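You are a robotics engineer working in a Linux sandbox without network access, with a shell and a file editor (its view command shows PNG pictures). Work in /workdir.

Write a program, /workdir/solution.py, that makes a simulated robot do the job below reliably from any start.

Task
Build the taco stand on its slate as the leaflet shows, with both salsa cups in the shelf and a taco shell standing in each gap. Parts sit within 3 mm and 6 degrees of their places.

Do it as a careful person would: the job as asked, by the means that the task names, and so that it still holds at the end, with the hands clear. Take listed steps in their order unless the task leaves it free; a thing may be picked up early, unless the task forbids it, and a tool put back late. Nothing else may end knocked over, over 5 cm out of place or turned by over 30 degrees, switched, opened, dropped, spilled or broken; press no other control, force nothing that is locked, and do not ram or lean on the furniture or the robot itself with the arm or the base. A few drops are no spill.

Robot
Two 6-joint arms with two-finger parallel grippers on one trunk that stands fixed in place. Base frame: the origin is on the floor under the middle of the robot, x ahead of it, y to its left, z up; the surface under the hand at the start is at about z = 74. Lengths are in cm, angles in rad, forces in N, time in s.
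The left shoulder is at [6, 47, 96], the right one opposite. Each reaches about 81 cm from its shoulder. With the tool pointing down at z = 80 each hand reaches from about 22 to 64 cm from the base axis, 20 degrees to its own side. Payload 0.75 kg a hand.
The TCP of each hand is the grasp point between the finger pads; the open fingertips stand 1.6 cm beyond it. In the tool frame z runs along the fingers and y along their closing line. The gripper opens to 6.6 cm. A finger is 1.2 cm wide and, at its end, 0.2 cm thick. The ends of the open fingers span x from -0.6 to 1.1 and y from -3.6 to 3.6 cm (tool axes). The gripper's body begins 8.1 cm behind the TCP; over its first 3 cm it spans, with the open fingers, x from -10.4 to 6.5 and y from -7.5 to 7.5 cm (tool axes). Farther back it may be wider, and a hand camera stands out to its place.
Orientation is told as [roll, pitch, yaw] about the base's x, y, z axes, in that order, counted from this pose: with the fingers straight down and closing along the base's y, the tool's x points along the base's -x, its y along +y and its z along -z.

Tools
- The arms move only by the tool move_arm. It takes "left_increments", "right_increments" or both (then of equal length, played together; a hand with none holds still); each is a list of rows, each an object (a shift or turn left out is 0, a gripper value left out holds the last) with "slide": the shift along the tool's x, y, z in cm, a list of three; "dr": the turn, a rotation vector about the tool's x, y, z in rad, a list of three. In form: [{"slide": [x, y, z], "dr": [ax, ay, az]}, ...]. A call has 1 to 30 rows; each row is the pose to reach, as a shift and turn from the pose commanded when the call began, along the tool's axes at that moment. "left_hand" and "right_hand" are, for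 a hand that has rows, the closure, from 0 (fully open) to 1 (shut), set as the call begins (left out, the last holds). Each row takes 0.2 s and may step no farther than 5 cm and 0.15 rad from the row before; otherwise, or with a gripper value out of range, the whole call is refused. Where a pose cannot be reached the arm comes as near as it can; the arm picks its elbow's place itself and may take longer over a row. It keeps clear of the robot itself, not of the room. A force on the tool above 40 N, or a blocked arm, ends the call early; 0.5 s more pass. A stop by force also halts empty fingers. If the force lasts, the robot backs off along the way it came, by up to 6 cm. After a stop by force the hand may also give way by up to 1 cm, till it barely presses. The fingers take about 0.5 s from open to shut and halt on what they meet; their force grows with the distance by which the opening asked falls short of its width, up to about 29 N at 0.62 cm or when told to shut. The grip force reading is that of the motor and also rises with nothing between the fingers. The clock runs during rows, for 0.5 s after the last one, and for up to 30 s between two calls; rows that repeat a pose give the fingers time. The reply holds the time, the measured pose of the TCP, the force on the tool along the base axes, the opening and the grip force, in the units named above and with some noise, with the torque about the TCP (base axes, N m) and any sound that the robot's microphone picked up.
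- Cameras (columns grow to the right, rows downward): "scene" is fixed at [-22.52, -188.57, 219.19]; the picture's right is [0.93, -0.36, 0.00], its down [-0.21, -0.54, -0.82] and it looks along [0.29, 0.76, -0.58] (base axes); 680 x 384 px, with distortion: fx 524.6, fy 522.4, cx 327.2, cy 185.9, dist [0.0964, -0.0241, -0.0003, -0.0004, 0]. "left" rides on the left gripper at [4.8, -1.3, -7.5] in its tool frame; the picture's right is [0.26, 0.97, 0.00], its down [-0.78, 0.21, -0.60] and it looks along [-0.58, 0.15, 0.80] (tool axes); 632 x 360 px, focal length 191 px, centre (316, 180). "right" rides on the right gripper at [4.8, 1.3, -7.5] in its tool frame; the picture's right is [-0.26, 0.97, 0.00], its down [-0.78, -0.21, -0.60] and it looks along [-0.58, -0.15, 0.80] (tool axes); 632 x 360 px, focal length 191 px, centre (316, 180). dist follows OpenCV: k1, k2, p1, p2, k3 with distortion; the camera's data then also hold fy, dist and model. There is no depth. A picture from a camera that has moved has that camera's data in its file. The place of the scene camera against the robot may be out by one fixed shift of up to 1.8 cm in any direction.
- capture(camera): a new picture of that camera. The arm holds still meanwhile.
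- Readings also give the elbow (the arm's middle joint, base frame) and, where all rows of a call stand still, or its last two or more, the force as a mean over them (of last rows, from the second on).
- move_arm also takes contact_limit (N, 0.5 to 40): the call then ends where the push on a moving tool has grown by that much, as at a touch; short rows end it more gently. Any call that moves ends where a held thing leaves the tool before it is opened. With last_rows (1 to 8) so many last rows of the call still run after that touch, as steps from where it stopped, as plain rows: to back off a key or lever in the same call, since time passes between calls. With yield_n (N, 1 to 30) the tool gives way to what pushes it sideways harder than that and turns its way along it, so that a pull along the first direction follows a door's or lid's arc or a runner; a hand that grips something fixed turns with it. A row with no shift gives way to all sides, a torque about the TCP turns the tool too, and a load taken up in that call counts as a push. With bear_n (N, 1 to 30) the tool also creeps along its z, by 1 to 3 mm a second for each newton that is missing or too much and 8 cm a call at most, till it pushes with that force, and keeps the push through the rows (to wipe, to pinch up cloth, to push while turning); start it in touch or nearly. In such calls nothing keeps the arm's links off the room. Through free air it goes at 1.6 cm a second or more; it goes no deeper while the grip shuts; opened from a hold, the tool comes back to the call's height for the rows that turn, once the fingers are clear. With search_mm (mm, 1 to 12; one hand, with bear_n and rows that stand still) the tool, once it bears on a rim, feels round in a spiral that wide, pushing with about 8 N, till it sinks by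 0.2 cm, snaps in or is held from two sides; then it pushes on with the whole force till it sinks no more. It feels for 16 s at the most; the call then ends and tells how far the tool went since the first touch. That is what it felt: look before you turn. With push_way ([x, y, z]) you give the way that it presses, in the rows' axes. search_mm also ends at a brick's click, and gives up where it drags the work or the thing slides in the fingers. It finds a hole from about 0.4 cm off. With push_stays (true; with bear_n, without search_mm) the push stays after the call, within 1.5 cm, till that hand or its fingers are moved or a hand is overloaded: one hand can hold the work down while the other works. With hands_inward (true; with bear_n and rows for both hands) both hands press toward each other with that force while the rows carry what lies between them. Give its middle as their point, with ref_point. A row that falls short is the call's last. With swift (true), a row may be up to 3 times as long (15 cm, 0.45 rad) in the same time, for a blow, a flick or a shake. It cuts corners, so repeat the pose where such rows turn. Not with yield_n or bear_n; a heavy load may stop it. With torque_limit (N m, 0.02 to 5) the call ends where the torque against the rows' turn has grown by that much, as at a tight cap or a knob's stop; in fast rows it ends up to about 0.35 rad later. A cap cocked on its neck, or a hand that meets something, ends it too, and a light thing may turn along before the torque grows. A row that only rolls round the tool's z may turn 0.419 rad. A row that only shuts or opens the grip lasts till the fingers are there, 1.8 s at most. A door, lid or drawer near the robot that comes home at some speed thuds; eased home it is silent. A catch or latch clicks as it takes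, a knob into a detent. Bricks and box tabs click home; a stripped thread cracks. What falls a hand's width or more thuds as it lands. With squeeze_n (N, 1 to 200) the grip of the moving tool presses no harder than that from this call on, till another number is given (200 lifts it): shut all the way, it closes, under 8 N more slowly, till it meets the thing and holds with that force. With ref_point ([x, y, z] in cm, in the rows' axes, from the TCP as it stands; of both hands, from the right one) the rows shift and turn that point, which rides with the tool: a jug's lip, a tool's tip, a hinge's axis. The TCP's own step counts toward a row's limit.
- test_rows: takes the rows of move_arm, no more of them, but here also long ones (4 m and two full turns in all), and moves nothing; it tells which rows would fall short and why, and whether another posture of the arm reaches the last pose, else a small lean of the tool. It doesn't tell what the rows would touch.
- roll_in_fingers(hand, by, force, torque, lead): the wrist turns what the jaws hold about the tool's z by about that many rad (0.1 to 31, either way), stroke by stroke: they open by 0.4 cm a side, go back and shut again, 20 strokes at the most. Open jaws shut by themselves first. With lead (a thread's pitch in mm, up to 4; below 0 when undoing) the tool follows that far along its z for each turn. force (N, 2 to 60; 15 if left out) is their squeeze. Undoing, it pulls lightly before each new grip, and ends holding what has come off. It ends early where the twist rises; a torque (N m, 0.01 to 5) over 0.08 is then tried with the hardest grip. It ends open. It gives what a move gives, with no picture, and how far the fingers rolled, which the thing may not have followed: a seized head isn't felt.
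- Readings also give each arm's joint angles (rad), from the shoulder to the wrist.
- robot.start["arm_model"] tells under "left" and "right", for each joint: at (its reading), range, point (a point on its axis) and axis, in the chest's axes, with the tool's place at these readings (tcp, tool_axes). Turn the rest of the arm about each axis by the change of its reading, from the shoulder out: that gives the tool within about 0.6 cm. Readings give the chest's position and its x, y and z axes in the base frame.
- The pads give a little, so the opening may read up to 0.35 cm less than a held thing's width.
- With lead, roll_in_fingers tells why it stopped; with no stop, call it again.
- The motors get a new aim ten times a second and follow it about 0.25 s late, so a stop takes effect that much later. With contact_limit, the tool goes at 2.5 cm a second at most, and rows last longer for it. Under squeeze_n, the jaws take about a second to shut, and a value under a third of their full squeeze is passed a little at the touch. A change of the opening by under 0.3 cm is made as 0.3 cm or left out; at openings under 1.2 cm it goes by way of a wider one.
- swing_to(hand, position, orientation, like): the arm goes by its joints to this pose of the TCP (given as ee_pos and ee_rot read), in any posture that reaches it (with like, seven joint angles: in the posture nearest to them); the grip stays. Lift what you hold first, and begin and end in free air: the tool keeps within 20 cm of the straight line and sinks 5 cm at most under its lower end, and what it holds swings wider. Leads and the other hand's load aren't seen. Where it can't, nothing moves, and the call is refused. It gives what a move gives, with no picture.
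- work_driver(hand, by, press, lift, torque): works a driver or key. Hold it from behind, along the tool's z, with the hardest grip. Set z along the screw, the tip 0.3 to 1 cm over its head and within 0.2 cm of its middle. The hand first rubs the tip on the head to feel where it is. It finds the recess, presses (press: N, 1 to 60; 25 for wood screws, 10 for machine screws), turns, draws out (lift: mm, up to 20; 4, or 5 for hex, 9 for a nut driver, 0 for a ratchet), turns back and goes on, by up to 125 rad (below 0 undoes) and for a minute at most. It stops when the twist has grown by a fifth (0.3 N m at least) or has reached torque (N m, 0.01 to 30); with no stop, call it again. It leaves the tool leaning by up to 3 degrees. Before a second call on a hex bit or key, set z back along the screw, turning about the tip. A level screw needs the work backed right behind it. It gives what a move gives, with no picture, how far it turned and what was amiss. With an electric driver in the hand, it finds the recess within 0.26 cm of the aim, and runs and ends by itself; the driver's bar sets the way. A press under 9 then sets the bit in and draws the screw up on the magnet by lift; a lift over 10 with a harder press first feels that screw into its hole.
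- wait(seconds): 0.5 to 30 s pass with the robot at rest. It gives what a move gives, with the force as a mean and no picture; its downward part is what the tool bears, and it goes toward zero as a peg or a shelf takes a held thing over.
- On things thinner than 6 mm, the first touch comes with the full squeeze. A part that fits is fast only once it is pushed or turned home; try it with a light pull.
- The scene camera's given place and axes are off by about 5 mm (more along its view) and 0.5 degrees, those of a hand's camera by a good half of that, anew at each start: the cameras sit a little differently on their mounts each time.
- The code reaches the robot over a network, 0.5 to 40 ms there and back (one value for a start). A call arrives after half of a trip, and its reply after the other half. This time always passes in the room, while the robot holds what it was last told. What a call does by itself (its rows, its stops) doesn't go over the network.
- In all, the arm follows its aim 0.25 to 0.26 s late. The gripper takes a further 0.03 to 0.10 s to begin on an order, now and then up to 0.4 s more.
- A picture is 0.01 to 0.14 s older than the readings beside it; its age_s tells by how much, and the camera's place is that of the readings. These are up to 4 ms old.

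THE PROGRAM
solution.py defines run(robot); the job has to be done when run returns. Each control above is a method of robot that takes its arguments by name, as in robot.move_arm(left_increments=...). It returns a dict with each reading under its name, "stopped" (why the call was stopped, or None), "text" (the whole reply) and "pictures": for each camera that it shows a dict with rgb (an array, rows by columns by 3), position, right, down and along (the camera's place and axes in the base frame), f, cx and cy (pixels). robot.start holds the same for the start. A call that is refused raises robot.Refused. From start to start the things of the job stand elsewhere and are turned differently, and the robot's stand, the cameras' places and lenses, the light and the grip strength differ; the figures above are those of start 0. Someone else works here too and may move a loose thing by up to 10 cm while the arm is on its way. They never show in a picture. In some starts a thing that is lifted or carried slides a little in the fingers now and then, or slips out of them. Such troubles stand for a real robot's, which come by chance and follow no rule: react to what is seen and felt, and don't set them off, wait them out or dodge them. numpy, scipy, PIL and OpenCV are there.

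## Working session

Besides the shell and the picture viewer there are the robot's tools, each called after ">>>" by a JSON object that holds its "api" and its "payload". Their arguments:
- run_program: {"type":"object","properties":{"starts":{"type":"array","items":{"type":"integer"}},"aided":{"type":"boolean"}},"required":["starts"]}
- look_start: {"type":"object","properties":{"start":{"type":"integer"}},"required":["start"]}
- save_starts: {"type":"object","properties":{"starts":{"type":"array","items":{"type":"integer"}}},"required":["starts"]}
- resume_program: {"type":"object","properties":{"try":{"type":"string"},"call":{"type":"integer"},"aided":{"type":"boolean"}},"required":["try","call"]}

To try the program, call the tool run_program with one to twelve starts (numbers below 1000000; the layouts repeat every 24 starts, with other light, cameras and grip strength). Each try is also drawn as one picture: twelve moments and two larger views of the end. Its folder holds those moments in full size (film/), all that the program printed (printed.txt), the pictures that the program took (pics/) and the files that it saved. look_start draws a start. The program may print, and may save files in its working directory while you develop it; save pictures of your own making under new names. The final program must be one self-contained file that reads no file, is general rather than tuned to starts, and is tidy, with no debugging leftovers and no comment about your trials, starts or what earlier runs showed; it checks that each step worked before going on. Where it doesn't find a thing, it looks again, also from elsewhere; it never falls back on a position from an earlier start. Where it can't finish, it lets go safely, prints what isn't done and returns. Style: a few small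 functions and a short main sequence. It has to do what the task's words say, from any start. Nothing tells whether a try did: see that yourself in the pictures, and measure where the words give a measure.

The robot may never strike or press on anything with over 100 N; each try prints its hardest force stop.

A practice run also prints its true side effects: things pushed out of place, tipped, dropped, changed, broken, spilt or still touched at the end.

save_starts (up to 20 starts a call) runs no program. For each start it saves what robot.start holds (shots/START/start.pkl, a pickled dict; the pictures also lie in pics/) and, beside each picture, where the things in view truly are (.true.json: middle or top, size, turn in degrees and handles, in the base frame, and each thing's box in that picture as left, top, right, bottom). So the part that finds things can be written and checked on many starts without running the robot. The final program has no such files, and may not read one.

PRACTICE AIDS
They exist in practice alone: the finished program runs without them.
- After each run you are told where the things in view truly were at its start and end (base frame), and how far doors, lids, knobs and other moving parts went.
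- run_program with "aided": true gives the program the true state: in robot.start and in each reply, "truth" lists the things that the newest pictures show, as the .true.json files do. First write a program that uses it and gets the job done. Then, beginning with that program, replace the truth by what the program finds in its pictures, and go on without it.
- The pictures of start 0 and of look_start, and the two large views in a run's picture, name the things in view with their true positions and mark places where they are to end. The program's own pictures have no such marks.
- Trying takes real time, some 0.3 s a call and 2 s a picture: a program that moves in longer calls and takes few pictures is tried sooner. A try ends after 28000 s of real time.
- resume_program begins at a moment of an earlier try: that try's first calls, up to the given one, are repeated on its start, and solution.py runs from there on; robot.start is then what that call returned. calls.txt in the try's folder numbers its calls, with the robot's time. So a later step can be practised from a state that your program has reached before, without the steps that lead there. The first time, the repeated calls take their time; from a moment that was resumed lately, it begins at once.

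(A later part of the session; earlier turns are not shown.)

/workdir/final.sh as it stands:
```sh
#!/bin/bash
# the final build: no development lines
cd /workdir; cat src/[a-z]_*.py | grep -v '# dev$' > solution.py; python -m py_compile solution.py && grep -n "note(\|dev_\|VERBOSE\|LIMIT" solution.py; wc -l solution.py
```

```bash
cd /workdir && export OMP_NUM_THREADS=1 && python fin.py runs/026_* 2>&1 | cut -c1-200; for d in runs/026_*; do echo "== $d"; grep -h "CHECK cup\|BEFORE cup\|SET cup\|REVIEW\|TROUBLE" $d/notes.txt | cut -c1-170; done
```

```text
tart131 x [ 9  1  0  0  0  0  0 10 18 -8 20  0  0  0] y [ 0  0  4  6 -2  0  2  5  3 -3 -4  7 -1  1] max 0.21
tart139 x [ -3 -10  -6   0  -4  -8   0  -3   6  -2   2 -14  -6   5] y [ -2  -5  -2  -4  -4  -4   3  -3  -9   0  -4 -11  -4  12] max 0.18
tart145 x [ 0  0 -1 -1  0  0  1  1 -4 -3  9 -1  0  1] y [ 0  0 -1  8  7  5  4  0  9 12 -2 -3  6  5] max 0.12
tart159 x [ 5 15 10 10 10 10 10 10 -2 12 20 10  0  0] y [  0   0   1   2   2   2  -7   5   3   7   7 -13  17  -3] max 0.21
tart164 x [ -5  -5   0   0   0   0 -10   0  -1 -19   0   0   0 -10] y [  0   0   3   3   2   2   2   3  -9  -6  -2   8 -13   7] max 0.19
tart166 x [-11  -9  -3   1  -3   0  -4   0  18 -14  12  14   0  -6] y [  1  -3  -1   5  -1   4  -2   2 -12  -3 -16  -1  -8  -4] max 0.21
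start94 x [-1  1 -3 -7 -3 -8 -4  2  9 18  2 14  0  4] y [  2  -2  -2  -7  -2  -7  -1  -7 -23  -8 -19  -2  -9  -3] max 0.24
start95 x [-1 -1 -5 -2 -1 -8 -7 -3  5 -1  2 -9  4 -5] y [  6   4   8   3   8   1   6   5   9   4   2  14  12  14] max 0.17
mean [-0.01 -0.01 -0.01  0.00 -0.00 -0.02 -0.02  0.02  0.06 -0.02  0.08  0.02 -0.00 -0.01]
std  [ 0.06  0.07  0.05  0.04  0.04  0.06  0.06  0.05  0.08  0.11  0.08  0.10  0.03  0.05]
mean [ 0.01 -0.01  0.01  0.02  0.01  0.01  0.01  0.01 -0.04  0.00 -0.05 -0.00  0.00  0.04]
std  [ 0.02  0.03  0.03  0.05  0.04  0.04  0.04  0.04  0.11  0.06  0.08  0.09  0.10  0.07]
mean [ 0.00  0.00  0.00  0.00  0.00  0.00  0.00 -0.00 -0.04 -0.04  0.02  0.02  0.02  0.02]
std  [ 0.00  0.00  0.00  0.00  0.00  0.00  0.00  0.00  0.00  0.00  0.00  0.00  0.00  0.00]
== runs/026_start131
[378 659s] SET cup [0.07 0.02 -0.02] [0.13 0.09 -0.07] TRUE [0.2 -0.02 -0.04] err [-0.13 0.03 0.02] tilt 0
[380 665s] BEFORE cup [0.07 0.01 -0. ]
[390 685s] CHECK cup [0.12 0.03 -0. ] allowance [0. 0. 0.]
[429 741s] SET cup [-0.03 0.02 0.03] [0.09 -0.23 1.12] TRUE [-0.1 -0.08 -0.04] err [0.06 0.09 0.07] tilt 0
[431 746s] BEFORE cup [-0.04 0.01 0. ]
[441 766s] CHECK cup [-0.08 0.04 0. ] allowance [0. 0. 0.]
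[443 772s] TROUBLE the shell is not where it was
[703 1248s] REVIEW true/est r0.10/0.06 r0.00/0.06 d0.10/0.02 d0.10/0.03 d0.00/0.04 d0.00/0.04 d0.00/0.05 s0.10/0.07 c0.20/0.18 c0.13/0.08 s0.20/0.10 s0.10/0.07 s0.02/0.09
== runs/026_start139
[470 809s] SET cup [0.1 -0.15 0.01] [0.02 0.01 0.5 ] TRUE [-0.03 -0.2 -0.04] err [0.12 0.04 0.05] tilt 1
[472 814s] BEFORE cup [0.17 -0.06 0. ]
[482 835s] CHECK cup [0.17 -0.1 0. ] allowance [0. 0. 0.]
[484 841s] TROUBLE the cup is not where it was
[554 979s] SET cup [-0.01 0.01 0.03] [0.25 -0.12 -0.13] TRUE [-0.02 -0.03 -0.04] err [-0. 0.03 0.06] tilt 0
[556 985s] BEFORE cup [0.02 0.01 0. ]
[566 1004s] CHECK cup [-0.02 0.02 0. ] allowance [0. 0. 0.]
[815 1431s] REVIEW true/est r0.04/0.05 r0.10/0.02 d0.09/0.02 d0.08/0.04 d0.07/0.04 d0.09/0.03 d0.05/0.04 s0.03/0.03 c0.07/0.22 c0.06/0.05 s0.09/0.12 s0.20/0.23 s0.08/0.15
== runs/026_start145
[348 593s] SET cup [-0.05 -0.11 -0.02] [-0.26 -0.09 0.15] TRUE [-0.11 -0.06 -0.04] err [0.06 -0.03 0.02] tilt 0
[350 599s] BEFORE cup [-0.06 0.09 -0. ]
[360 620s] CHECK cup [-0.01 0.11 0. ] allowance [0. 0. 0.]
[399 679s] SET cup [-0.07 -0.08 0.03] [0.01 0.12 0.47] TRUE [-0.01 -0.08 -0.04] err [-0.05 0. 0.07] tilt 0
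[401 685s] BEFORE cup [-0.03 0.09 0. ]
[411 707s] CHECK cup [-0.05 0.13 0. ] allowance [0. 0. 0.]
[659 1166s] REVIEW true/est r0.02/0.03 r0.02/0.04 d0.07/0.04 d0.13/0.03 d0.09/0.04 d0.05/0.03 d0.01/0.06 s0.07/0.04 c0.05/0.11 c0.09/0.13 s0.10/0.07 s0.02/0.09 s0.07/0.09
== runs/026_start159
[327 586s] TROUBLE the cup is not where it was
[405 732s] SET cup [0.02 0.01 -0.01] [-0.07 -0.07 -0.26] TRUE [-0.01 -0.03 -0.04] err [0.03 0.04 0.03] tilt 0
[407 737s] BEFORE cup [0. 0.02 -0. ]
[417 758s] CHECK cup [-0. 0.04 0. ] allowance [0. 0. 0.]
[417 758s] TROUBLE no way to hold the cup reaches its place
[485 879s] SET cup [-0.05 0.01 0.03] [-0.15 -0.02 -0.03] TRUE [-0.1 0.03 -0.04] err [0.05 -0.01 0.07] tilt 0
[487 885s] BEFORE cup [0.05 0.01 0. ]
[497 904s] CHECK cup [0.04 0.03 0. ] allowance [0. 0. 0.]
[689 1231s] REVIEW true/est r0.06/0.05 r0.14/0.06 d0.12/0.01 d0.11/0.04 d0.11/0.03 d0.10/0.05 d0.14/0.10 s0.10/0.07 c0.05/0.07 c0.10/0.09 s0.23/0.09 s0.14/0.12 s0.18/0.22
== runs/026_start164
[172 298s] TROUBLE the left arm was stopped: stopped in row 5 (left hand): the held thing left the tool; the commanded pose is now the measured one
[431 747s] SET cup [-0.08 0.06 0.01] [-0.36 -0.37 0.39] TRUE [-0.12 0.21 -0.04] err [0.03 -0.14 0.05] tilt 0
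[433 752s] BEFORE cup [0.03 -0.09 0. ]
[443 772s] CHECK cup [0.09 -0.09 0. ] allowance [0. 0. 0.]
[485 831s] SET cup [0.11 -0.04 0.04] [-0.14 -0.07 -0.39] TRUE [0.23 0.02 -0.04] err [-0.12 -0.05 0.08] tilt 0
[487 837s] BEFORE cup [-0.11 -0. 0. ]
[497 856s] CHECK cup [-0.14 -0.01 0. ] allowance [0. 0. 0.]
[718 1244s] REVIEW true/est r0.04/0.05 r0.06/0.04 d0.08/0.06 d0.06/0.04 d0.04/0.04 d0.02/0.04 d0.10/0.04 s0.01/0.04 c0.14/0.13 c0.23/0.15 s0.03/0.04 s0.10/0.07 s0.12/0.17
== runs/026_start166
[398 710s] SET cup [-0.1 -0.02 -0.01] [-0.19 -0.34 -0.18] TRUE [-0.23 0.07 -0.04] err [0.12 -0.09 0.03] tilt 0
[400 715s] BEFORE cup [0.11 -0.02 -0. ]
[410 735s] CHECK cup [0.15 -0. -0. ] allowance [0. 0. 0.]
[450 795s] SET cup [0.06 -0.06 0.03] [0.19 0.27 -0.32] TRUE [0.12 -0.1 -0.04] err [-0.05 0.03 0.07] tilt 0
[452 800s] BEFORE cup [-0.1 -0.03 0. ]
[462 823s] CHECK cup [-0.14 -0. 0. ] allowance [0. 0. 0.]
[712 1255s] REVIEW true/est r0.11/0.07 r0.10/0.07 d0.03/0.08 d0.06/0.08 d0.04/0.07 d0.04/0.05 d0.05/0.07 s0.01/0.06 c0.24/0.16 c0.16/0.14 s0.19/0.11 s0.15/0.13 s0.08/0.10
== runs/026_start94
[424 747s] SET cup [0.09 -0.1 -0.01] [0.29 0.05 -0.06] TRUE [0.09 -0.25 -0.04] err [-0.01 0.14 0.03] tilt 0
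[426 752s] BEFORE cup [0.1 -0.12 -0. ]
[436 773s] CHECK cup [0.11 -0.11 -0. ] allowance [0. 0. 0.]
[473 826s] SET cup [0.05 -0.11 0.03] [-0.13 0.08 -0.13] TRUE [0.12 -0.1 -0.04] err [-0.07 -0.01 0.06] tilt 0
[475 832s] BEFORE cup [-0.1 0.08 0. ]
[485 853s] CHECK cup [-0.17 0.09 0. ] allowance [0. 0. 0.]
[525 911s] SET cup [0.09 -0.09 0.01] [-0.19 0.12 -0.42] TRUE [-0.04 -0.02 -0.04] err [0.13 -0.06 0.06] tilt 0
[527 916s] BEFORE cup [0.06 -0.01 0. ]
[537 938s] CHECK cup [0.07 -0.01 0. ] allowance [0.12 -0.06 0. ]
[825 1423s] REVIEW true/est r0.02/0.05 r0.02/0.07 d0.03/0.10 d0.09/0.08 d0.04/0.08 d0.11/0.09 d0.05/0.07 s0.10/0.05 c0.28/0.13 c0.20/0.09 s0.16/0.10 s0.15/0.08 s0.08/0.08
== runs/026_start95
[491 880s] SET cup [-0.03 0. 0. ] [0.35 0.02 -0.14] TRUE [-0.02 0. -0.06] err [-0.01 -0.02 0.06] tilt 0
[493 885s] BEFORE cup [0.06 0.05 0. ]
[503 904s] CHECK cup [0.09 0.03 0. ] allowance [0. 0. 0.]
[534 948s] SET cup [0.04 -0.05 -0.01] [-0.08 0.04 0.19] TRUE [0.03 -0. -0.04] err [0.01 -0.04 0.03] tilt 0
[536 953s] BEFORE cup [-0.02 0.05 -0. ]
[546 972s] CHECK cup [-0.01 -0. -0. ] allowance [0. 0. 0.]
[796 1388s] TROUBLE the shell is not where it was
[939 1636s] REVIEW true/est r0.06/0.03 r0.04/0.04 d0.12/0.06 d0.06/0.03 d0.09/0.02 d0.08/0.05 d0.08/0.06 s0.04/0.10 c0.10/0.12 c0.05/0.03 s0.05/0.09 s0.18/0.11 s0.13/0.09
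```

```bash
cd /workdir && rm -rf tmp/src_v7 && cp -r src tmp/src_v7 && ./final.sh && cp solution.py tmp/solution_027.py && python -m pyflakes solution.py 2>/dev/null | head; cat meas.py; head -c 700 tmp/m023.txt
```

```text
1979 solution.py
"""offsets of printed true end positions: lines 'start; slate x y yaw; r x y yaw; d ..; h (shelf) ..; c ..; s ..'"""
from lib import *
import sys
K=dict(r='rail',d='divider',h='shelf',c='cup',s='shell')
for line in open(sys.argv[1]):
    f=[p.split() for p in line.strip().split(';')]; n=f[0][0]; sx,sy,syaw=map(float,f[1]); T=[(K[p[0]],*map(float,p[1:])) for p in f[2:]]
    def errs(dx,dy,da):
        P=shift(sx+dx,sy+dy,74)@turn('z',(syaw+da)*DEG); P=P@turn('z',np.pi*(P[1,0]>0)); out=[]
        for t in T:
            q=apply(inverse(P),np.array([t[1],t[2],74]))[:2]
            seat=min((s for s in SEATS if s.kind==t[0]),key=lambda s:norm(s.local[:2,3]-q))
            a=0 if t[0]=='cup' else (t[3]-syaw-da-(90 if t[0]=='divider' else 0)+90)%180-90
            out.append((*(q-seat.local[:2,3]),a))
        return np.array(out)
    fixed=np.array([t[0] in('divider','shelf') for t in T])
    da=min(np.linspace(-.5,.5,21),key=lambda a:np.var(errs(0,0,a)[fixed,1])+(a/10)**2*.3)
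    E,R=errs(0,0,da),errs(0,0,0)
    print(n,len(T),'refined',' '.join('%s %.2f'%(k,max(norm(e[:2]) for e,t in zip(E,T) if t[0]==k)) for k in K.values()),'| raw max %.2f'%norm(R[:,:2]).max(),'angle %.1f'%abs(E[:,2]).max(),
          '| cups',[tuple(np.round(e[:2],2).tolist()) for e,t in zip(E,T) if t[0]=='cup'])
156;54.0 -7.9 -84;r 56.2 -7.7 -84;r 51.9 -8.2 -84;d 54.2 -9.0 -174;d 53.7 -4.4 -174;d 52.8 4.7 6;d 53.2 0.2 6;d 54.7 -13.6 -174;h 55.2 -18.7 -84;c 60.4 -18.1;c 49.8 -19.2;s 54.3 -11.2 -84;s 53.9 -6.7 95;s 53.0 2.5 -85;s 53.5 -2.2 96
157;51.3 -0.5 81;r 49.2 -0.1 -99;r 53.5 -0.8 -99;d 53.3 12.2 -8;d 52.6 7.7 -8;d 51.9 3.1 -9;d 51.2 -1.4 171;d 50.5 -6.0 172;h 49.7 -11.2 82;c 54.9 -12.0;c 44.4 -10.4;s 52.2 5.4 82;s 50.8 -3.7 -99;s 51.6 0.9 -99;s 52.9 9.8 82
158;50.4 -8.7 -94;r 48.2 -8.5 -94;r 52.6 -8.8 -94;d 50.0 -14.3 176;d 50.3 -9.7 176;d 50.7 -5.1 176;d 51.0 -0.5 -4;d 51.4 4.1 -4;h 49.6 -19.4 -95;c 44.3 -19.0;c 54.9 -19.8;s 50.6 -7.3 -94;s 50.2 -12.0 -94;s 51.1 1.8 -94;s 50.8 -2.9 -95
159;44.
```

>>> {"api": "run_program", "payload": {"starts": [168,169,170,171,172,173,174,175,176,177,178,179]}}

```text
start 168: the program ran to its end; ended at 1562 s after 923 calls; force stops 0; side effects: none; picture: runs/027_start168/film.png
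truly, at the start (base frame, cm): slate base middle [48.6, -4.7, 74.8], turned 76.0 degrees; slotted rail middle [27.8, -11.5, 76.7], turned -91.0 degrees; slotted rail middle [32.0, -11.5, 76.7], turned -91.0 degrees; green divider middle [60.9, 33.8, 78.0], turned -19.0 degrees; green divider middle [59.6, 30.2, 78.0], turned -19.0 degrees; green divider middle [58.4, 26.6, 78.0], turned -19.0 degrees; green divider middle [57.1, 23.0, 78.0], turned -19.0 degrees; green divider middle [55.9, 19.4, 78.0], turned -19.0 degrees; red cup shelf middle [26.5, 20.4, 75.6], turned 9.0 degrees; salsa cup middle [26.9, -34.2, 76.5], turned -31.0 degrees; salsa cup middle [34.7, -34.8, 76.5], turned -85.0 degrees; taco shell middle [49.3, -27.2, 77.1], turned -82.0 degrees; taco shell middle [56.3, -53.8, 77.1], turned -54.0 degrees; taco shell middle [45.3, -38.4, 77.1], turned 83.0 degrees; taco shell middle [40.2, -56.5, 77.1], turned 24.0 degrees; rail rack middle [29.9, -11.5, 74.8], turned -1.0 degrees
truly, at the end (base frame, cm): slate base middle [48.6, -4.7, 74.8], turned 76.0 degrees; slotted rail middle [46.5, -4.1, 76.9], turned -104.0 degrees; slotted rail middle [50.8, -5.1, 76.9], turned -104.0 degrees; green divider middle [51.6, 7.8, 79.0], turned -13.0 degrees; green divider middle [50.5, 3.4, 79.0], turned -14.0 degrees; green divider middle [47.3, -10.0, 79.0], turned 167.0 degrees; green divider middle [48.4, -5.6, 79.0], turned -14.0 degrees; green divider middle [49.5, -1.1, 79.0], turned -14.0 degrees; red cup shelf middle [46.2, -15.1, 78.6], turned -104.0 degrees; salsa cup middle [41.0, -13.9, 78.1], turned -18.0 degrees; salsa cup middle [51.4, -16.2, 78.1], turned 172.0 degrees; taco shell middle [48.0, -7.7, 81.3], turned 76.0 degrees; taco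 shell middle [51.0, 5.5, 81.3], turned 76.0 degrees; taco shell middle [49.0, -3.4, 81.3], turned -104.0 degrees; taco shell middle [50.1, 1.1, 81.3], turned -104.0 degrees; shelf rest middle [26.6, 20.5, 74.6], turned -81.0 degrees
Setback: the right arm was stopped: stopped in row 7 (right hand): the held thing left the tool; the commanded pose is now the measured one
Setback: the right arm was stopped: stopped in row 5 (right hand): the held thing left the tool; the commanded pose is now the measured one
Setback: the shell does not go in
The taco stand is built.

start 169: the program ran to its end; ended at 1246 s after 703 calls; force stops 0; side effects: none; picture: runs/027_start169/film.png
truly, at the start (base frame, cm): slate base middle [50.6, 7.6, 74.8], turned -87.0 degrees; slotted rail middle [28.4, 3.6, 76.7], turned -93.0 degrees; slotted rail middle [32.5, 3.4, 76.7], turned -93.0 degrees; green divider middle [57.5, 44.8, 78.0], turned 3.0 degrees; green divider middle [57.7, 41.0, 78.0], turned 3.0 degrees; green divider middle [57.9, 37.2, 78.0], turned 3.0 degrees; green divider middle [58.1, 33.4, 78.0], turned 3.0 degrees; green divider middle [58.3, 29.6, 78.0], turned 3.0 degrees; red cup shelf middle [34.2, 30.7, 75.6], turned -17.0 degrees; salsa cup middle [42.7, -44.8, 76.5], turned -81.0 degrees; salsa cup middle [38.2, -29.1, 76.5], turned 167.0 degrees; taco shell middle [69.9, -15.7, 77.1], turned 48.0 degrees; taco shell middle [34.8, -17.9, 77.1], turned 91.0 degrees; taco shell middle [50.5, -22.0, 77.1], turned 177.0 degrees; taco shell middle [66.8, -39.6, 77.1], turned 174.0 degrees; shelf rest middle [34.2, 30.7, 74.6], turned -107.0 degrees
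truly, at the end (base frame, cm): slate base middle [50.6, 7.6, 74.8], turned -87.0 degrees; slotted rail middle [48.4, 7.6, 76.9], turned -87.0 degrees; slotted rail middle [52.8, 7.8, 76.9], turned -87.0 degrees; green divider middle [50.0, 20.5, 79.0], turned 3.0 degrees; green divider middle [50.2, 15.9, 79.0], turned -177.0 degrees; green divider middle [50.4, 11.3, 79.0], turned 3.0 degrees; green divider middle [50.6, 6.7, 79.0], turned 3.0 degrees; green divider middle [50.9, 2.1, 79.0], turned 3.0 degrees; red cup shelf middle [51.1, -3.1, 78.6], turned 92.0 degrees; salsa cup middle [56.3, -3.0, 78.1], turned 34.0 degrees; salsa cup middle [45.9, -3.3, 78.1], turned -44.0 degrees; taco shell middle [50.9, 4.4, 81.3], turned 92.0 degrees; taco shell middle [50.4, 13.6, 81.3], turned 93.0 degrees; taco shell middle [50.2, 18.0, 81.3], turned -88.0 degrees; taco shell middle [50.5, 9.1, 81.3], turned -88.0 degrees; shelf rest middle [34.3, 30.7, 74.6], turned -108.0 degrees
Setback: the shell is not where it was
The taco stand is built.

start 170: the program ran to its end; ended at 1193 s after 691 calls; force stops 0; side effects: none; picture: runs/027_start170/film.png
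truly, at the start (base frame, cm): slate base middle [53.9, -8.0, 74.8], turned -79.0 degrees; slotted rail middle [31.8, -8.7, 76.7], turned -98.0 degrees; slotted rail middle [36.0, -9.3, 76.7], turned -98.0 degrees; green divider middle [60.6, 29.1, 78.0], turned 4.0 degrees; green divider middle [60.8, 25.3, 78.0], turned 4.0 degrees; green divider middle [61.0, 21.5, 78.0], turned 4.0 degrees; green divider middle [61.3, 17.7, 78.0], turned 4.0 degrees; green divider middle [61.5, 13.9, 78.0], turned 4.0 degrees; red cup shelf middle [34.6, 15.8, 75.6], turned 27.0 degrees; salsa cup middle [31.2, -30.7, 76.5], turned -108.0 degrees; salsa cup middle [43.3, -34.9, 76.5], turned 102.0 degrees; taco shell middle [32.8, -47.0, 77.1], turned -163.0 degrees; taco shell middle [61.6, -32.8, 77.1], turned -74.0 degrees; taco shell middle [46.0, -47.8, 77.1], turned 80.0 degrees; taco shell middle [63.4, -58.4, 77.1], turned -147.0 degrees; rail rack middle [33.9, -9.0, 74.8], turned -8.0 degrees
truly, at the end (base frame, cm): slate base middle [53.9, -8.0, 74.8], turned -79.0 degrees; slotted rail middle [56.1, -7.5, 76.9], turned -79.0 degrees; slotted rail middle [51.7, -8.3, 76.9], turned -79.0 degrees; green divider middle [54.1, -8.9, 79.0], turned -169.0 degrees; green divider middle [53.2, -4.4, 79.0], turned -169.0 degrees; green divider middle [51.5, 4.7, 79.0], turned 11.0 degrees; green divider middle [52.3, 0.1, 79.0], turned -169.0 degrees; green divider middle [55.0, -13.4, 79.0], turned -169.0 degrees; red cup shelf middle [55.9, -18.5, 78.6], turned -79.0 degrees; salsa cup middle [61.1, -17.4, 78.1], turned 56.0 degrees; salsa cup middle [50.8, -19.5, 78.1], turned -21.0 degrees; taco shell middle [52.7, -2.1, 81.3], turned 101.0 degrees; taco shell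 middle [53.7, -6.7, 81.3], turned -79.0 degrees; taco shell middle [54.6, -11.2, 81.3], turned 101.0 degrees; taco shell middle [51.9, 2.4, 81.3], turned -79.0 degrees; shelf rest middle [34.4, 15.7, 74.6], turned -62.0 degrees
The taco stand is built.

start 171: the program ran to its end; ended at 1261 s after 704 calls; force stops 0; side effects: none; picture: runs/027_start171/film.png
truly, at the start (base frame, cm): slate base middle [50.8, -6.4, 74.8], turned -79.0 degrees; slotted rail middle [25.2, -2.3, 76.7], turned -85.0 degrees; slotted rail middle [29.4, -1.9, 76.7], turned -85.0 degrees; green divider middle [60.1, 35.5, 78.0], turned -34.0 degrees; green divider middle [57.9, 32.4, 78.0], turned -34.0 degrees; green divider middle [55.8, 29.3, 78.0], turned -34.0 degrees; green divider middle [53.7, 26.1, 78.0], turned -34.0 degrees; green divider middle [51.5, 23.0, 78.0], turned -34.0 degrees; red cup shelf middle [35.7, 26.5, 75.6], turned -26.0 degrees; salsa cup middle [45.6, -36.7, 76.5], turned -31.0 degrees; salsa cup middle [60.1, -29.9, 76.5], turned -89.0 degrees; taco shell middle [35.7, -40.6, 77.1], turned -172.0 degrees; taco shell middle [28.1, -34.8, 77.1], turned 16.0 degrees; taco shell middle [62.8, -39.8, 77.1], turned 57.0 degrees; taco shell middle [53.7, -52.6, 77.1], turned -85.0 degrees; rail rack middle [27.3, -2.1, 74.8], turned 5.0 degrees
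truly, at the end (base frame, cm): slate base middle [50.8, -6.4, 74.8], turned -79.0 degrees; slotted rail middle [48.6, -6.8, 76.9], turned -80.0 degrees; slotted rail middle [53.0, -5.9, 76.9], turned -80.0 degrees; green divider middle [48.5, 6.3, 79.0], turned 11.0 degrees; green divider middle [49.3, 1.7, 79.0], turned 11.0 degrees; green divider middle [50.1, -2.8, 79.0], turned -169.0 degrees; green divider middle [51.0, -7.3, 79.0], turned -169.0 degrees; green divider middle [51.8, -11.9, 79.0], turned -169.0 degrees; red cup shelf middle [52.8, -17.0, 78.6], turned 101.0 degrees; salsa cup middle [58.0, -16.0, 78.1], turned 8.0 degrees; salsa cup middle [47.5, -17.9, 78.1], turned 30.0 degrees; taco shell middle [48.9, 4.0, 81.3], turned 100.0 degrees; taco shell middle [51.4, -9.5, 81.3], turned -79.0 degrees; taco shell middle [50.6, -5.1, 81.3], turned 101.0 degrees; taco shell middle [49.7, -0.6, 81.3], turned 101.0 degrees; shelf rest middle [35.7, 26.5, 74.6], turned -116.0 degrees
Setback: the shell is not where it was
The taco stand is built.

start 172: the program ran to its end; ended at 1140 s after 644 calls; force stops 0; side effects: none; picture: runs/027_start172/film.png
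truly, at the start (base frame, cm): slate base middle [50.5, -4.0, 74.8], turned -91.0 degrees; slotted rail middle [28.5, 1.1, 76.7], turned -111.0 degrees; slotted rail middle [32.4, -0.4, 76.7], turned -111.0 degrees; green divider middle [51.9, 32.0, 78.0], turned 21.0 degrees; green divider middle [53.3, 28.5, 78.0], turned 21.0 degrees; green divider middle [54.7, 24.9, 78.0], turned 21.0 degrees; green divider middle [56.0, 21.4, 78.0], turned 21.0 degrees; green divider middle [57.4, 17.9, 78.0], turned 21.0 degrees; red cup shelf middle [40.1, 30.0, 75.6], turned -11.0 degrees; salsa cup middle [39.2, -37.0, 76.5], turned 82.0 degrees; salsa cup middle [28.9, -26.7, 76.5], turned -46.0 degrees; taco shell middle [45.7, -24.6, 77.1], turned 87.0 degrees; taco shell middle [68.1, -32.1, 77.1], turned -112.0 degrees; taco shell middle [37.7, -56.6, 77.1], turned -156.0 degrees; taco shell middle [55.1, -44.8, 77.1], turned 125.0 degrees; rail rack middle [30.4, 0.4, 74.8], turned -21.0 degrees
truly, at the end (base frame, cm): slate base middle [50.5, -4.0, 74.8], turned -91.0 degrees; slotted rail middle [48.3, -3.9, 76.9], turned -91.0 degrees; slotted rail middle [52.7, -4.0, 76.9], turned -91.0 degrees; green divider middle [50.7, 8.8, 79.0], turned 179.0 degrees; green divider middle [50.6, 4.2, 79.0], turned -1.0 degrees; green divider middle [50.5, -0.4, 79.0], turned -1.0 degrees; green divider middle [50.5, -5.0, 79.0], turned 179.0 degrees; green divider middle [50.4, -9.6, 79.0], turned 179.0 degrees; red cup shelf middle [50.3, -14.8, 78.6], turned -90.0 degrees; salsa cup middle [55.6, -14.9, 78.1], turned -8.0 degrees; salsa cup middle [44.9, -14.8, 78.1], turned -57.0 degrees; taco shell middle [50.5, -7.4, 81.3], turned -91.0 degrees; taco shell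 middle [50.5, 1.9, 81.3], turned -91.0 degrees; taco shell middle [50.6, 6.5, 81.3], turned 89.0 degrees; taco shell middle [50.5, -2.7, 81.3], turned 89.0 degrees; divider rack middle [54.7, 24.8, 74.8], turned -69.0 degrees
The taco stand is built.

start 173: the program ran to its end; ended at 1128 s after 656 calls; force stops 0; side effects: none; picture: runs/027_start173/film.png
truly, at the start (base frame, cm): slate base middle [44.6, -1.3, 74.8], turned -90.0 degrees; slotted rail middle [25.5, 2.2, 76.7], turned -93.0 degrees; slotted rail middle [29.7, 2.0, 76.7], turned -93.0 degrees; green divider middle [50.0, 37.5, 78.0], turned -7.0 degrees; green divider middle [49.5, 33.7, 78.0], turned -7.0 degrees; green divider middle [49.0, 29.9, 78.0], turned -7.0 degrees; green divider middle [48.5, 26.2, 78.0], turned -7.0 degrees; green divider middle [48.0, 22.4, 78.0], turned -7.0 degrees; red cup shelf middle [26.5, 28.9, 75.6], turned 3.0 degrees; salsa cup middle [47.9, -47.0, 76.5], turned 92.0 degrees; salsa cup middle [34.0, -26.9, 76.5], turned 10.0 degrees; taco shell middle [62.0, -45.3, 77.1], turned -174.0 degrees; taco shell middle [50.3, -26.6, 77.1], turned 103.0 degrees; taco shell middle [29.6, -42.1, 77.1], turned 175.0 degrees; taco shell middle [38.4, -41.6, 77.1], turned 180.0 degrees; rail rack middle [27.6, 2.1, 74.8], turned -3.0 degrees
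truly, at the end (base frame, cm): slate base middle [44.6, -1.3, 74.8], turned -90.0 degrees; slotted rail middle [42.4, -1.3, 76.9], turned -90.0 degrees; slotted rail middle [46.8, -1.3, 76.9], turned -90.0 degrees; green divider middle [44.7, 11.5, 79.0], turned 180.0 degrees; green divider middle [44.6, -6.9, 79.0], turned 180.0 degrees; red cup shelf middle [44.6, -12.0, 78.6], turned 89.0 degrees; salsa cup middle [49.9, -12.0, 78.1], turned -122.0 degrees; salsa cup middle [39.4, -11.9, 78.1], turned 40.0 degrees; taco shell middle [44.6, 4.6, 81.3], turned -90.0 degrees; taco shell middle [44.7, 0.1, 81.3], turned 90.0 degrees; taco shell middle [44.6, -4.5, 81.3], turned 90.0 degrees; taco shell middle [44.7, 9.2, 81.3], turned 90.0 degrees; shelf rest middle [26.6, 28.9, 74.6], turned -87.0 degrees; divider rack middle [49.0, 29.6, 74.8], turned -98.0 degrees; rail rack middle [27.6, 2.1, 74.8], turned -3.0 degrees
The taco stand is built.

start 174: the program ran to its end; ended at 1097 s after 618 calls; force stops 0; side effects: none; picture: runs/027_start174/film.png
truly, at the start (base frame, cm): slate base middle [50.2, 1.1, 74.8], turned -104.0 degrees; slotted rail middle [28.4, 3.9, 76.7], turned -75.0 degrees; slotted rail middle [32.5, 5.0, 76.7], turned -75.0 degrees; green divider middle [53.1, 39.5, 78.0], turned 14.0 degrees; green divider middle [54.1, 35.8, 78.0], turned 14.0 degrees; green divider middle [55.0, 32.1, 78.0], turned 14.0 degrees; green divider middle [56.0, 28.5, 78.0], turned 14.0 degrees; green divider middle [56.9, 24.8, 78.0], turned 14.0 degrees; red cup shelf middle [28.3, 29.7, 75.6], turned -37.0 degrees; salsa cup middle [27.1, -37.9, 76.5], turned 111.0 degrees; salsa cup middle [28.4, -27.4, 76.5],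 turned 174.0 degrees; taco shell middle [51.6, -21.2, 77.1], turned -85.0 degrees; taco shell middle [50.8, -29.9, 77.1], turned -105.0 degrees; taco shell middle [68.6, -37.4, 77.1], turned 180.0 degrees; taco shell middle [50.1, -41.5, 77.1], turned -120.0 degrees; rail rack middle [30.5, 4.5, 74.8], turned 15.0 degrees
truly, at the end (base frame, cm): slate base middle [50.2, 1.1, 74.8], turned -104.0 degrees; slotted rail middle [52.4, 0.5, 76.9], turned -104.0 degrees; slotted rail middle [48.1, 1.7, 76.9], turned -104.0 degrees; green divider middle [53.4, 13.5, 79.0], turned -14.0 degrees; green divider middle [48.8, -4.4, 79.0], turned -15.0 degrees; green divider middle [50.0, 0.1, 79.0], turned -14.0 degrees; red cup shelf middle [47.6, -9.4, 78.6], turned 75.0 degrees; salsa cup middle [42.5, -8.0, 78.1], turned -73.0 degrees; salsa cup middle [52.8, -10.7, 78.1], turned 67.0 degrees; taco shell middle [50.6, 2.4, 81.3], turned -105.0 degrees; taco shell middle [51.7, 6.9, 81.3], turned 75.0 degrees; taco shell middle [49.4, -2.1, 81.3], turned -104.0 degrees; taco shell middle [52.7, 11.3, 81.3], turned 75.0 degrees; shelf rest middle [28.3, 29.7, 74.6], turned -128.0 degrees; divider rack middle [55.0, 32.0, 74.8], turned -76.0 degrees; rail rack middle [30.6, 4.5, 74.8], turned 15.0 degrees
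The taco stand is built.

start 175: the program ran to its end; ended at 1152 s after 637 calls; force stops 0; side effects: none; picture: runs/027_start175/film.png
truly, at the start (base frame, cm): slate base middle [50.1, -3.0, 74.8], turned -89.0 degrees; slotted rail middle [28.2, -9.0, 76.7], turned -87.0 degrees; slotted rail middle [32.4, -8.8, 76.7], turned -87.0 degrees; green divider middle [46.7, 32.8, 78.0], turned 0.0 degrees; green divider middle [46.7, 29.0, 78.0], turned 0.0 degrees; green divider middle [46.7, 25.2, 78.0], turned 0.0 degrees; green divider middle [46.7, 21.4, 78.0], turned 0.0 degrees; green divider middle [46.7, 17.6, 78.0], turned 0.0 degrees; red cup shelf middle [26.9, 21.4, 75.6], turned -24.0 degrees; salsa cup middle [29.0, -30.6, 76.5], turned 131.0 degrees; salsa cup middle [29.1, -39.2, 76.5], turned -92.0 degrees; taco shell middle [46.0, -24.5, 77.1], turned -83.0 degrees; taco shell middle [63.4, -33.5, 77.1], turned 162.0 degrees; taco shell middle [65.2, -54.1, 77.1], turned -83.0 degrees; taco shell middle [46.3, -37.0, 77.1], turned -60.0 degrees; shelf rest middle [26.9, 21.4, 74.6], turned -114.0 degrees
truly, at the end (base frame, cm): slate base middle [50.1, -2.9, 74.8], turned -89.0 degrees; slotted rail middle [47.9, -3.0, 76.9], turned -89.0 degrees; slotted rail middle [52.3, -3.0, 76.9], turned -89.0 degrees; green divider middle [50.2, -8.6, 79.0], turned -179.0 degrees; green divider middle [50.1, -4.0, 79.0], turned -179.0 degrees; green divider middle [49.9, 9.8, 79.0], turned 1.0 degrees; green divider middle [50.1, 0.6, 79.0], turned 1.0 degrees; green divider middle [50.0, 5.2, 79.0], turned 1.0 degrees; red cup shelf middle [50.3, -13.8, 78.6], turned -90.0 degrees; salsa cup middle [55.6, -13.7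, 78.1], turned 1.0 degrees; salsa cup middle [45.0, -13.8, 78.1], turned 29.0 degrees; taco shell middle [50.0, -1.8, 81.3], turned 91.0 degrees; taco shell middle [50.2, -6.3, 81.3], turned -89.0 degrees; taco shell middle [50.1, 2.9, 81.3], turned -89.0 degrees; taco shell middle [49.9, 7.6, 81.3], turned -89.0 degrees; divider rack middle [46.7, 25.1, 74.8], turned -90.0 degrees
The taco stand is built.

start 176: the program ran to its end; ended at 1082 s after 608 calls; force stops 0; side effects: none; picture: runs/027_start176/film.png
truly, at the start (base frame, cm): slate base middle [45.0, 6.1, 74.8], turned -100.0 degrees; slotted rail middle [23.6, 0.3, 76.7], turned -98.0 degrees; slotted rail middle [27.8, -0.3, 76.7], turned -98.0 degrees; green divider middle [45.3, 43.7, 78.0], turned -11.0 degrees; green divider middle [44.6, 39.9, 78.0], turned -11.0 degrees; green divider middle [43.9, 36.2, 78.0], turned -11.0 degrees; green divider middle [43.1, 32.5, 78.0], turned -11.0 degrees; green divider middle [42.4, 28.7, 78.0], turned -11.0 degrees; red cup shelf middle [25.5, 35.2, 75.6], turned 3.0 degrees; salsa cup middle [30.6, -36.4, 76.5], turned 79.0 degrees; salsa cup middle [26.6, -22.2, 76.5], turned 30.0 degrees; taco shell middle [48.6, -16.4, 77.1], turned 96.0 degrees; taco shell middle [39.3, -23.1, 77.1], turned -98.0 degrees; taco shell middle [49.1, -31.9, 77.1], turned -78.0 degrees; taco shell middle [48.0, -41.7, 77.1], turned 75.0 degrees; rail rack middle [25.7, 0.0, 74.8], turned -8.0 degrees
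truly, at the end (base frame, cm): slate base middle [45.0, 6.1, 74.8], turned -100.0 degrees; slotted rail middle [42.9, 6.5, 76.9], turned -100.0 degrees; slotted rail middle [47.2, 5.7, 76.9], turned -100.0 degrees; green divider middle [47.2, 18.7, 79.0], turned -10.0 degrees; green divider middle [44.1, 0.6, 79.0], turned 170.0 degrees; red cup shelf middle [43.2, -4.5, 78.6], turned -100.0 degrees; salsa cup middle [48.5, -5.4, 78.1], turned -20.0 degrees; salsa cup middle [38.0, -3.7, 78.1], turned 131.0 degrees; taco shell middle [46.0, 12.0, 81.3], turned -100.0 degrees; taco shell middle [45.2, 7.3, 81.3], turned 80.0 degrees; taco shell middle [44.5, 2.8, 81.3], turned 80.0 degrees; taco shell middle [46.7, 16.5, 81.3], turned -100.0 degrees; shelf rest middle [25.4, 35.2, 74.6], turned -87.0 degrees; divider rack middle [43.9, 36.2, 74.8], turned -101.0 degrees
The taco stand is built.

start 177: the program ran to its end; ended at 1247 s after 707 calls; force stops 0; side effects: none; picture: runs/027_start177/film.png
truly, at the start (base frame, cm): slate base middle [55.1, -4.6, 74.8], turned -95.0 degrees; slotted rail middle [33.7, -0.7, 76.7], turned -68.0 degrees; slotted rail middle [37.6, 0.9, 76.7], turned -68.0 degrees; green divider middle [54.6, 36.5, 78.0], turned 28.0 degrees; green divider middle [56.4, 33.2, 78.0], turned 28.0 degrees; green divider middle [58.2, 29.8, 78.0], turned 28.0 degrees; green divider middle [60.0, 26.5, 78.0], turned 28.0 degrees; green divider middle [61.8, 23.1, 78.0], turned 28.0 degrees; red cup shelf middle [41.9, 28.5, 75.6], turned 18.0 degrees; salsa cup middle [30.5, -29.4, 76.5], turned -156.0 degrees; salsa cup middle [52.5, -43.1, 76.5], turned -91.0 degrees; taco shell middle [46.0, -27.0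, 77.1], turned -96.0 degrees; taco shell middle [57.5, -33.9, 77.1], turned -85.0 degrees; taco shell middle [40.7, -44.0, 77.1], turned 33.0 degrees; taco shell middle [63.8, -48.0, 77.1], turned 9.0 degrees; shelf rest middle [41.9, 28.5, 74.6], turned -72.0 degrees
truly, at the end (base frame, cm): slate base middle [55.1, -4.6, 74.8], turned -95.0 degrees; slotted rail middle [57.3, -4.8, 76.9], turned -95.0 degrees; slotted rail middle [52.9, -4.4, 76.9], turned -95.0 degrees; green divider middle [56.3, 8.2, 79.0], turned -5.0 degrees; green divider middle [55.8, 3.6, 79.0], turned -5.0 degrees; green divider middle [55.4, -1.0, 79.0], turned -5.0 degrees; green divider middle [55.0, -5.6, 79.0], turned 175.0 degrees; green divider middle [54.5, -10.2, 79.0], turned 175.0 degrees; red cup shelf middle [54.1, -15.3, 78.6], turned 85.0 degrees; salsa cup middle [48.8, -14.9, 78.1], turned -94.0 degrees; salsa cup middle [59.4, -15.9, 78.1], turned -146.0 degrees; taco shell middle [55.6, 1.3, 81.3], turned -95.0 degrees; taco shell middle [54.6, -8.0, 81.3], turned -95.0 degrees; taco shell middle [56.1, 6.0, 81.3], turned 84.0 degrees; taco shell middle [55.2, -3.4, 81.3], turned 84.0 degrees; shelf rest middle [41.9, 28.5, 74.6], turned -72.0 degrees
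The taco stand is built.

start 178: the program ran to its end; ended at 1178 s after 680 calls; force stops 0; side effects: none; picture: runs/027_start178/film.png
truly, at the start (base frame, cm): slate base middle [47.0, 4.0, 74.8], turned -87.0 degrees; slotted rail middle [27.0, 2.5, 76.7], turned -104.0 degrees; slotted rail middle [31.1, 1.5, 76.7], turned -104.0 degrees; green divider middle [47.7, 45.3, 78.0], turned 9.0 degrees; green divider middle [48.3, 41.5, 78.0], turned 9.0 degrees; green divider middle [48.8, 37.8, 78.0], turned 9.0 degrees; green divider middle [49.4, 34.0, 78.0], turned 9.0 degrees; green divider middle [50.0, 30.3, 78.0], turned 9.0 degrees; red cup shelf middle [37.3, 30.9, 75.6], turned 5.0 degrees; salsa cup middle [38.8, -38.7, 76.5], turned -51.0 degrees; salsa cup middle [36.2, -29.2, 76.5], turned 109.0 degrees; taco shell middle [40.0, -17.4, 77.1], turned -102.0 degrees; taco shell middle [55.6, -23.6, 77.1], turned -95.0 degrees; taco shell middle [46.9, -30.0, 77.1], turned -90.0 degrees; taco shell middle [61.2, -35.0, 77.1], turned -46.0 degrees; rail rack middle [29.1, 2.0, 74.8], turned -14.0 degrees
truly, at the end (base frame, cm): slate base middle [47.0, 4.0, 74.8], turned -87.0 degrees; slotted rail middle [49.2, 4.2, 76.9], turned -87.0 degrees; slotted rail middle [44.8, 3.9, 76.9], turned -87.0 degrees; green divider middle [46.4, 16.8, 79.0], turned -177.0 degrees; green divider middle [47.0, 3.0, 79.0], turned -177.0 degrees; green divider middle [47.2, -1.6, 79.0], turned 3.0 degrees; red cup shelf middle [47.5, -6.7, 78.6], turned -88.0 degrees; salsa cup middle [42.2, -6.9, 78.1], turned -94.0 degrees; salsa cup middle [52.8, -6.5, 78.1], turned 21.0 degrees; taco shell middle [46.4, 14.5, 81.3],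 turned 92.0 degrees; taco shell middle [47.0, 5.3, 81.3], turned -87.0 degrees; taco shell middle [47.1, 0.7, 81.3], turned 93.0 degrees; taco shell middle [46.7, 9.9, 81.3], turned -88.0 degrees; shelf rest middle [37.1, 30.9, 74.6], turned -85.0 degrees; divider rack middle [48.9, 37.6, 74.8], turned -82.0 degrees; rail rack middle [29.4, 1.9, 74.8], turned -13.0 degrees
The taco stand is built.

start 179: the program ran to its end; ended at 1202 s after 680 calls; force stops 0; side effects: none; picture: runs/027_start179/film.png
truly, at the start (base frame, cm): slate base middle [52.5, 1.0, 74.8], turned -90.0 degrees; slotted rail middle [30.1, -1.3, 76.7], turned -97.0 degrees; slotted rail middle [34.3, -1.8, 76.7], turned -97.0 degrees; green divider middle [52.5, 36.8, 78.0], turned 5.0 degrees; green divider middle [52.8, 33.0, 78.0], turned 5.0 degrees; green divider middle [53.1, 29.2, 78.0], turned 5.0 degrees; green divider middle [53.5, 25.4, 78.0], turned 5.0 degrees; green divider middle [53.8, 21.6, 78.0], turned 5.0 degrees; red cup shelf middle [38.2, 24.0, 75.6], turned 6.0 degrees; salsa cup middle [45.9, -46.5, 76.5], turned -31.0 degrees; salsa cup middle [45.2, -34.0, 76.5], turned 7.0 degrees; taco shell middle [44.1, -22.5, 77.1], turned -96.0 degrees; taco shell middle [63.0, -28.1, 77.1], turned -93.0 degrees; taco shell middle [34.6, -34.6, 77.1], turned 10.0 degrees; taco shell middle [56.2, -48.8, 77.1], turned -162.0 degrees; shelf rest middle [38.2, 24.0, 74.6], turned -84.0 degrees
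truly, at the end (base frame, cm): slate base middle [52.5, 1.0, 74.8], turned -90.0 degrees; slotted rail middle [50.4, 1.0, 76.9], turned -91.0 degrees; slotted rail middle [54.8, 1.0, 76.9], turned -91.0 degrees; green divider middle [52.7, 13.8, 79.0], turned 180.0 degrees; green divider middle [52.7, 9.2, 79.0], turned 180.0 degrees; green divider middle [52.5, -4.6, 79.0], turned 180.0 degrees; green divider middle [52.6, 0.0, 79.0], turned 0.0 degrees; green divider middle [52.6, 4.6, 79.0], turned 0.0 degrees; red cup shelf middle [52.5, -9.8, 78.6], turned -91.0 degrees; salsa cup middle [57.8, -9.9, 78.1], turned 120.0 degrees; salsa cup middle [47.2, -9.7, 78.1], turned -163.0 degrees; taco shell middle [52.5, 2.2, 81.3], turned -90.0 degrees; taco shell middle [52.5, -2.2, 81.3], turned -90.0 degrees; taco shell middle [52.6, 6.8, 81.3], turned -90.0 degrees; taco shell middle [52.7, 11.6, 81.3], turned 89.0 degrees; shelf rest middle [38.1, 24.0, 74.6], turned -84.0 degrees
The taco stand is built.
```

```bash
cd /workdir && export OMP_NUM_THREADS=1 && cat > tmp/m027.txt <<'E'
168;48.6 -4.7 76;r 46.5 -4.1 -104;r 50.8 -5.1 -104;d 51.6 7.8 -13;d 50.5 3.4 -14;d 47.3 -10.0 167;d 48.4 -5.6 -14;d 49.5 -1.1 -14;h 46.2 -15.1 -104;c 41.0 -13.9;c 51.4 -16.2;s 48.0 -7.7 76;s 51.0 5.5 76;s 49.0 -3.4 -104;s 50.1 1.1 -104
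169;50.6 7.6 -87;r 48.4 7.6 -87;r 52.8 7.8 -87;d 50.0 20.5 3;d 50.2 15.9 -177;d 50.4 11.3 3;d 50.6 6.7 3;d 50.9 2.1 3;h 51.1 -3.1 92;c 56.3 -3.0;c 45.9 -3.3;s 50.9 4.4 92;s 50.4 13.6 93;s 50.2 18.0 -88;s 50.5 9.1 -88
170;53.9 -8.0 -79;r 56.1 -7.5 -79;r 51.7 -8.3 -79;d 54.1 -8.9 -169;d 53.2 -4.4 -169;d 51.5 4.7 11;d 52.3 0.1 -169;d 55.0 -13.4 -169;h 55.9 -18.5 -79;c 61.1 -17.4;c 50.8 -19.5;s 52.7 -2.1 101;s 53.7 -6.7 -79;s 54.6 -11.2 101;s 51.9 2.4 -79
171;50.8 -6.4 -79;r 48.6 -6.8 -80;r 53.0 -5.9 -80;d 48.5 6.3 11;d 49.3 1.7 11;d 50.1 -2.8 -169;d 51.0 -7.3 -169;d 51.8 -11.9 -169;h 52.8 -17.0 101;c 58.0 -16.0;c 47.5 -17.9;s 48.9 4.0 100;s 51.4 -9.5 -79;s 50.6 -5.1 101;s 49.7 -0.6 101
172;50.5 -4.0 -91;r 48.3 -3.9 -91;r 52.7 -4.0 -91;d 50.7 8.8 179;d 50.6 4.2 -1;d 50.5 -0.4 -1;d 50.5 -5.0 179;d 50.4 -9.6 179;h 50.3 -14.8 -90;c 55.6 -14.9;c 44.9 -14.8;s 50.5 -7.4 -91;s 50.5 1.9 -91;s 50.6 6.5 89;s 50.5 -2.7 89
173;44.6 -1.3 -90;r 42.4 -1.3 -90;r 46.8 -1.3 -90;d 44.7 11.5 180;d 44.6 -6.9 180;h 44.6 -12.0 89;c 49.9 -12.0;c 39.4 -11.9;s 44.6 4.6 -90;s 44.7 0.1 90;s 44.6 -4.5 90;s 44.7 9.2 90
174;50.2 1.1 -104;r 52.4 0.5 -104;r 48.1 1.7 -104;d 53.4 13.5 -14;d 48.8 -4.4 -15;d 50.0 0.1 -14;h 47.6 -9.4 75;c 42.5 -8.0;c 52.8 -10.7;s 50.6 2.4 -105;s 51.7 6.9 75;s 49.4 -2.1 -104;s 52.7 11.3 75
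175;50.1 -2.9 -89;r 47.9 -3.0 -89;r 52.3 -3.0 -89;d 50.2 -8.6 -179;d 50.1 -4.0 -179;d 49.9 9.8 1;d 50.1 0.6 1;d 50.0 5.2 1;h 50.3 -13.8 -90;c 55.6 -13.7;c 45.0 -13.8;s 50.0 -1.8 91;s 50.2 -6.3 -89;s 50.1 2.9 -89;s 49.9 7.6 -89
176;45.0 6.1 -100;r 42.9 6.5 -100;r 47.2 5.7 -100;d 47.2 18.7 -10;d 44.1 0.6 170;h 43.2 -4.5 -100;c 48.5 -5.4;c 38.0 -3.7;s 46.0 12.0 -100;s 45.2 7.3 80;s 44.5 2.8 80;s 46.7 16.5 -100
177;55.1 -4.6 -95;r 57.3 -4.8 -95;r 52.9 -4.4 -95;d 56.3 8.2 -5;d 55.8 3.6 -5;d 55.4 -1.0 -5;d 55.0 -5.6 175;d 54.5 -10.2 175;h 54.1 -15.3 85;c 48.8 -14.9;c 59.4 -15.9;s 55.6 1.3 -95;s 54.6 -8.0 -95;s 56.1 6.0 84;s 55.2 -3.4 84
178;47.0 4.0 -87;r 49.2 4.2 -87;r 44.8 3.9 -87;d 46.4 16.8 -177;d 47.0 3.0 -177;d 47.2 -1.6 3;h 47.5 -6.7 -88;c 42.2 -6.9;c 52.8 -6.5;s 46.4 14.5 92;s 47.0 5.3 -87;s 47.1 0.7 93;s 46.7 9.9 -88
179;52.5 1.0 -90;r 50.4 1.0 -91;r 54.8 1.0 -91;d 52.7 13.8 180;d 52.7 9.2 180;d 52.5 -4.6 180;d 52.6 0.0 0;d 52.6 4.6 0;h 52.5 -9.8 -91;c 57.8 -9.9;c 47.2 -9.7;s 52.5 2.2 -90;s 52.5 -2.2 -90;s 52.6 6.8 -90;s 52.7 11.6 89
E
python meas.py tmp/m027.txt; grep -n "left the tool\|heard\|thud" runs/027_start168/calls.txt | cut -c1-250 | head; head -c 600 runs/027_start168/calls.txt; ls runs/027_start168 runs/027_start168/film
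```

```text
168 14 refined rail 0.13 divider 0.15 shelf 0.16 cup 0.29 shell 0.27 | raw max 0.37 angle 0.5 | cups [(-0.08, 0.08), (-0.27, 0.09)]
169 14 refined rail 0.11 divider 0.12 shelf 0.09 cup 0.17 shell 0.20 | raw max 0.20 angle 0.8 | cups [(0.06, -0.14), (-0.14, 0.1)]
170 14 refined rail 0.12 divider 0.13 shelf 0.11 cup 0.21 shell 0.14 | raw max 0.20 angle 0.1 | cups [(-0.21, -0.03), (-0.09, 0.1)]
171 14 refined rail 0.10 divider 0.12 shelf 0.03 cup 0.10 shell 0.14 | raw max 0.20 angle 0.6 | cups [(-0.04, 0.0), (-0.1, -0.03)]
172 14 refined rail 0.07 divider 0.06 shelf 0.03 cup 0.14 shell 0.11 | raw max 0.13 angle 0.9 | cups [(0.02, -0.05), (0.09, -0.11)]
173 11 refined rail 0.01 divider 0.04 shelf 0.11 cup 0.24 shell 0.14 | raw max 0.23 angle 0.8 | cups [(-0.12, 0.03), (-0.18, 0.17)]
174 12 refined rail 0.09 divider 0.08 shelf 0.07 cup 0.13 shell 0.09 | raw max 0.12 angle 0.8 | cups [(-0.08, 0.1), (-0.0, 0.1)]
175 14 refined rail 0.13 divider 0.11 shelf 0.11 cup 0.09 shell 0.22 | raw max 0.21 angle 0.9 | cups [(0.09, 0.01), (0.02, 0.05)]
176 11 refined rail 0.07 divider 0.06 shelf 0.06 cup 0.11 shell 0.10 | raw max 0.15 angle 0.2 | cups [(-0.06, 0.09), (0.05, 0.09)]
177 14 refined rail 0.01 divider 0.09 shelf 0.05 cup 0.05 shell 0.23 | raw max 0.24 angle 0.7 | cups [(0.04, -0.0), (0.05, 0.01)]
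178 12 refined rail 0.10 divider 0.06 shelf 0.09 cup 0.14 shell 0.12 | raw max 0.17 angle 0.7 | cups [(-0.13, 0.02), (-0.04, -0.01)]
179 14 refined rail 0.10 divider 0.13 shelf 0.09 cup 0.13 shell 0.15 | raw max 0.22 angle 0.5 | cups [(0.05, 0.07), (-0.05, 0.11)]
1 0.8 s move_arm
2 1.5 s move_arm
3 5.3 s move_arm
4 8.4 s move_arm
5 12.2 s move_arm
6 12.2 s capture
7 14.6 s move_arm
8 14.6 s capture
9 17.4 s move_arm
10 17.4 s capture
11 19.8 s move_arm
12 19.8 s capture
13 22.0 s move_arm
14 22.0 s capture
15 25.0 s move_arm
16 28.5 s move_arm
17 28.6 s capture
18 31.3 s move_arm
19 31.4 s capture
20 35.1 s move_arm
21 35.2 s capture
22 37.3 s move_arm
23 37.4 s capture
24 39.7 s move_arm
25 39.8 s capture
26 43.3 s move_arm
27 43.4 s capture
28 46.5 s move_arm
29 62.9 s move_arm
30 62.9 s capture
31 63.9 s move_arm
32 66.6 s move_arm
33 68.0 s move_arruns/027_start168:
calls.txt
film
film.png
pics
printed.txt
solution.py

runs/027_start168/film:
00_0s.png
01_37s.png
02_101s.png
03_147s.png
04_236s.png
05_370s.png
06_517s.png
07_793s.png
08_928s.png
09_1085s.png
10_1335s.png
11_1562s.png
```

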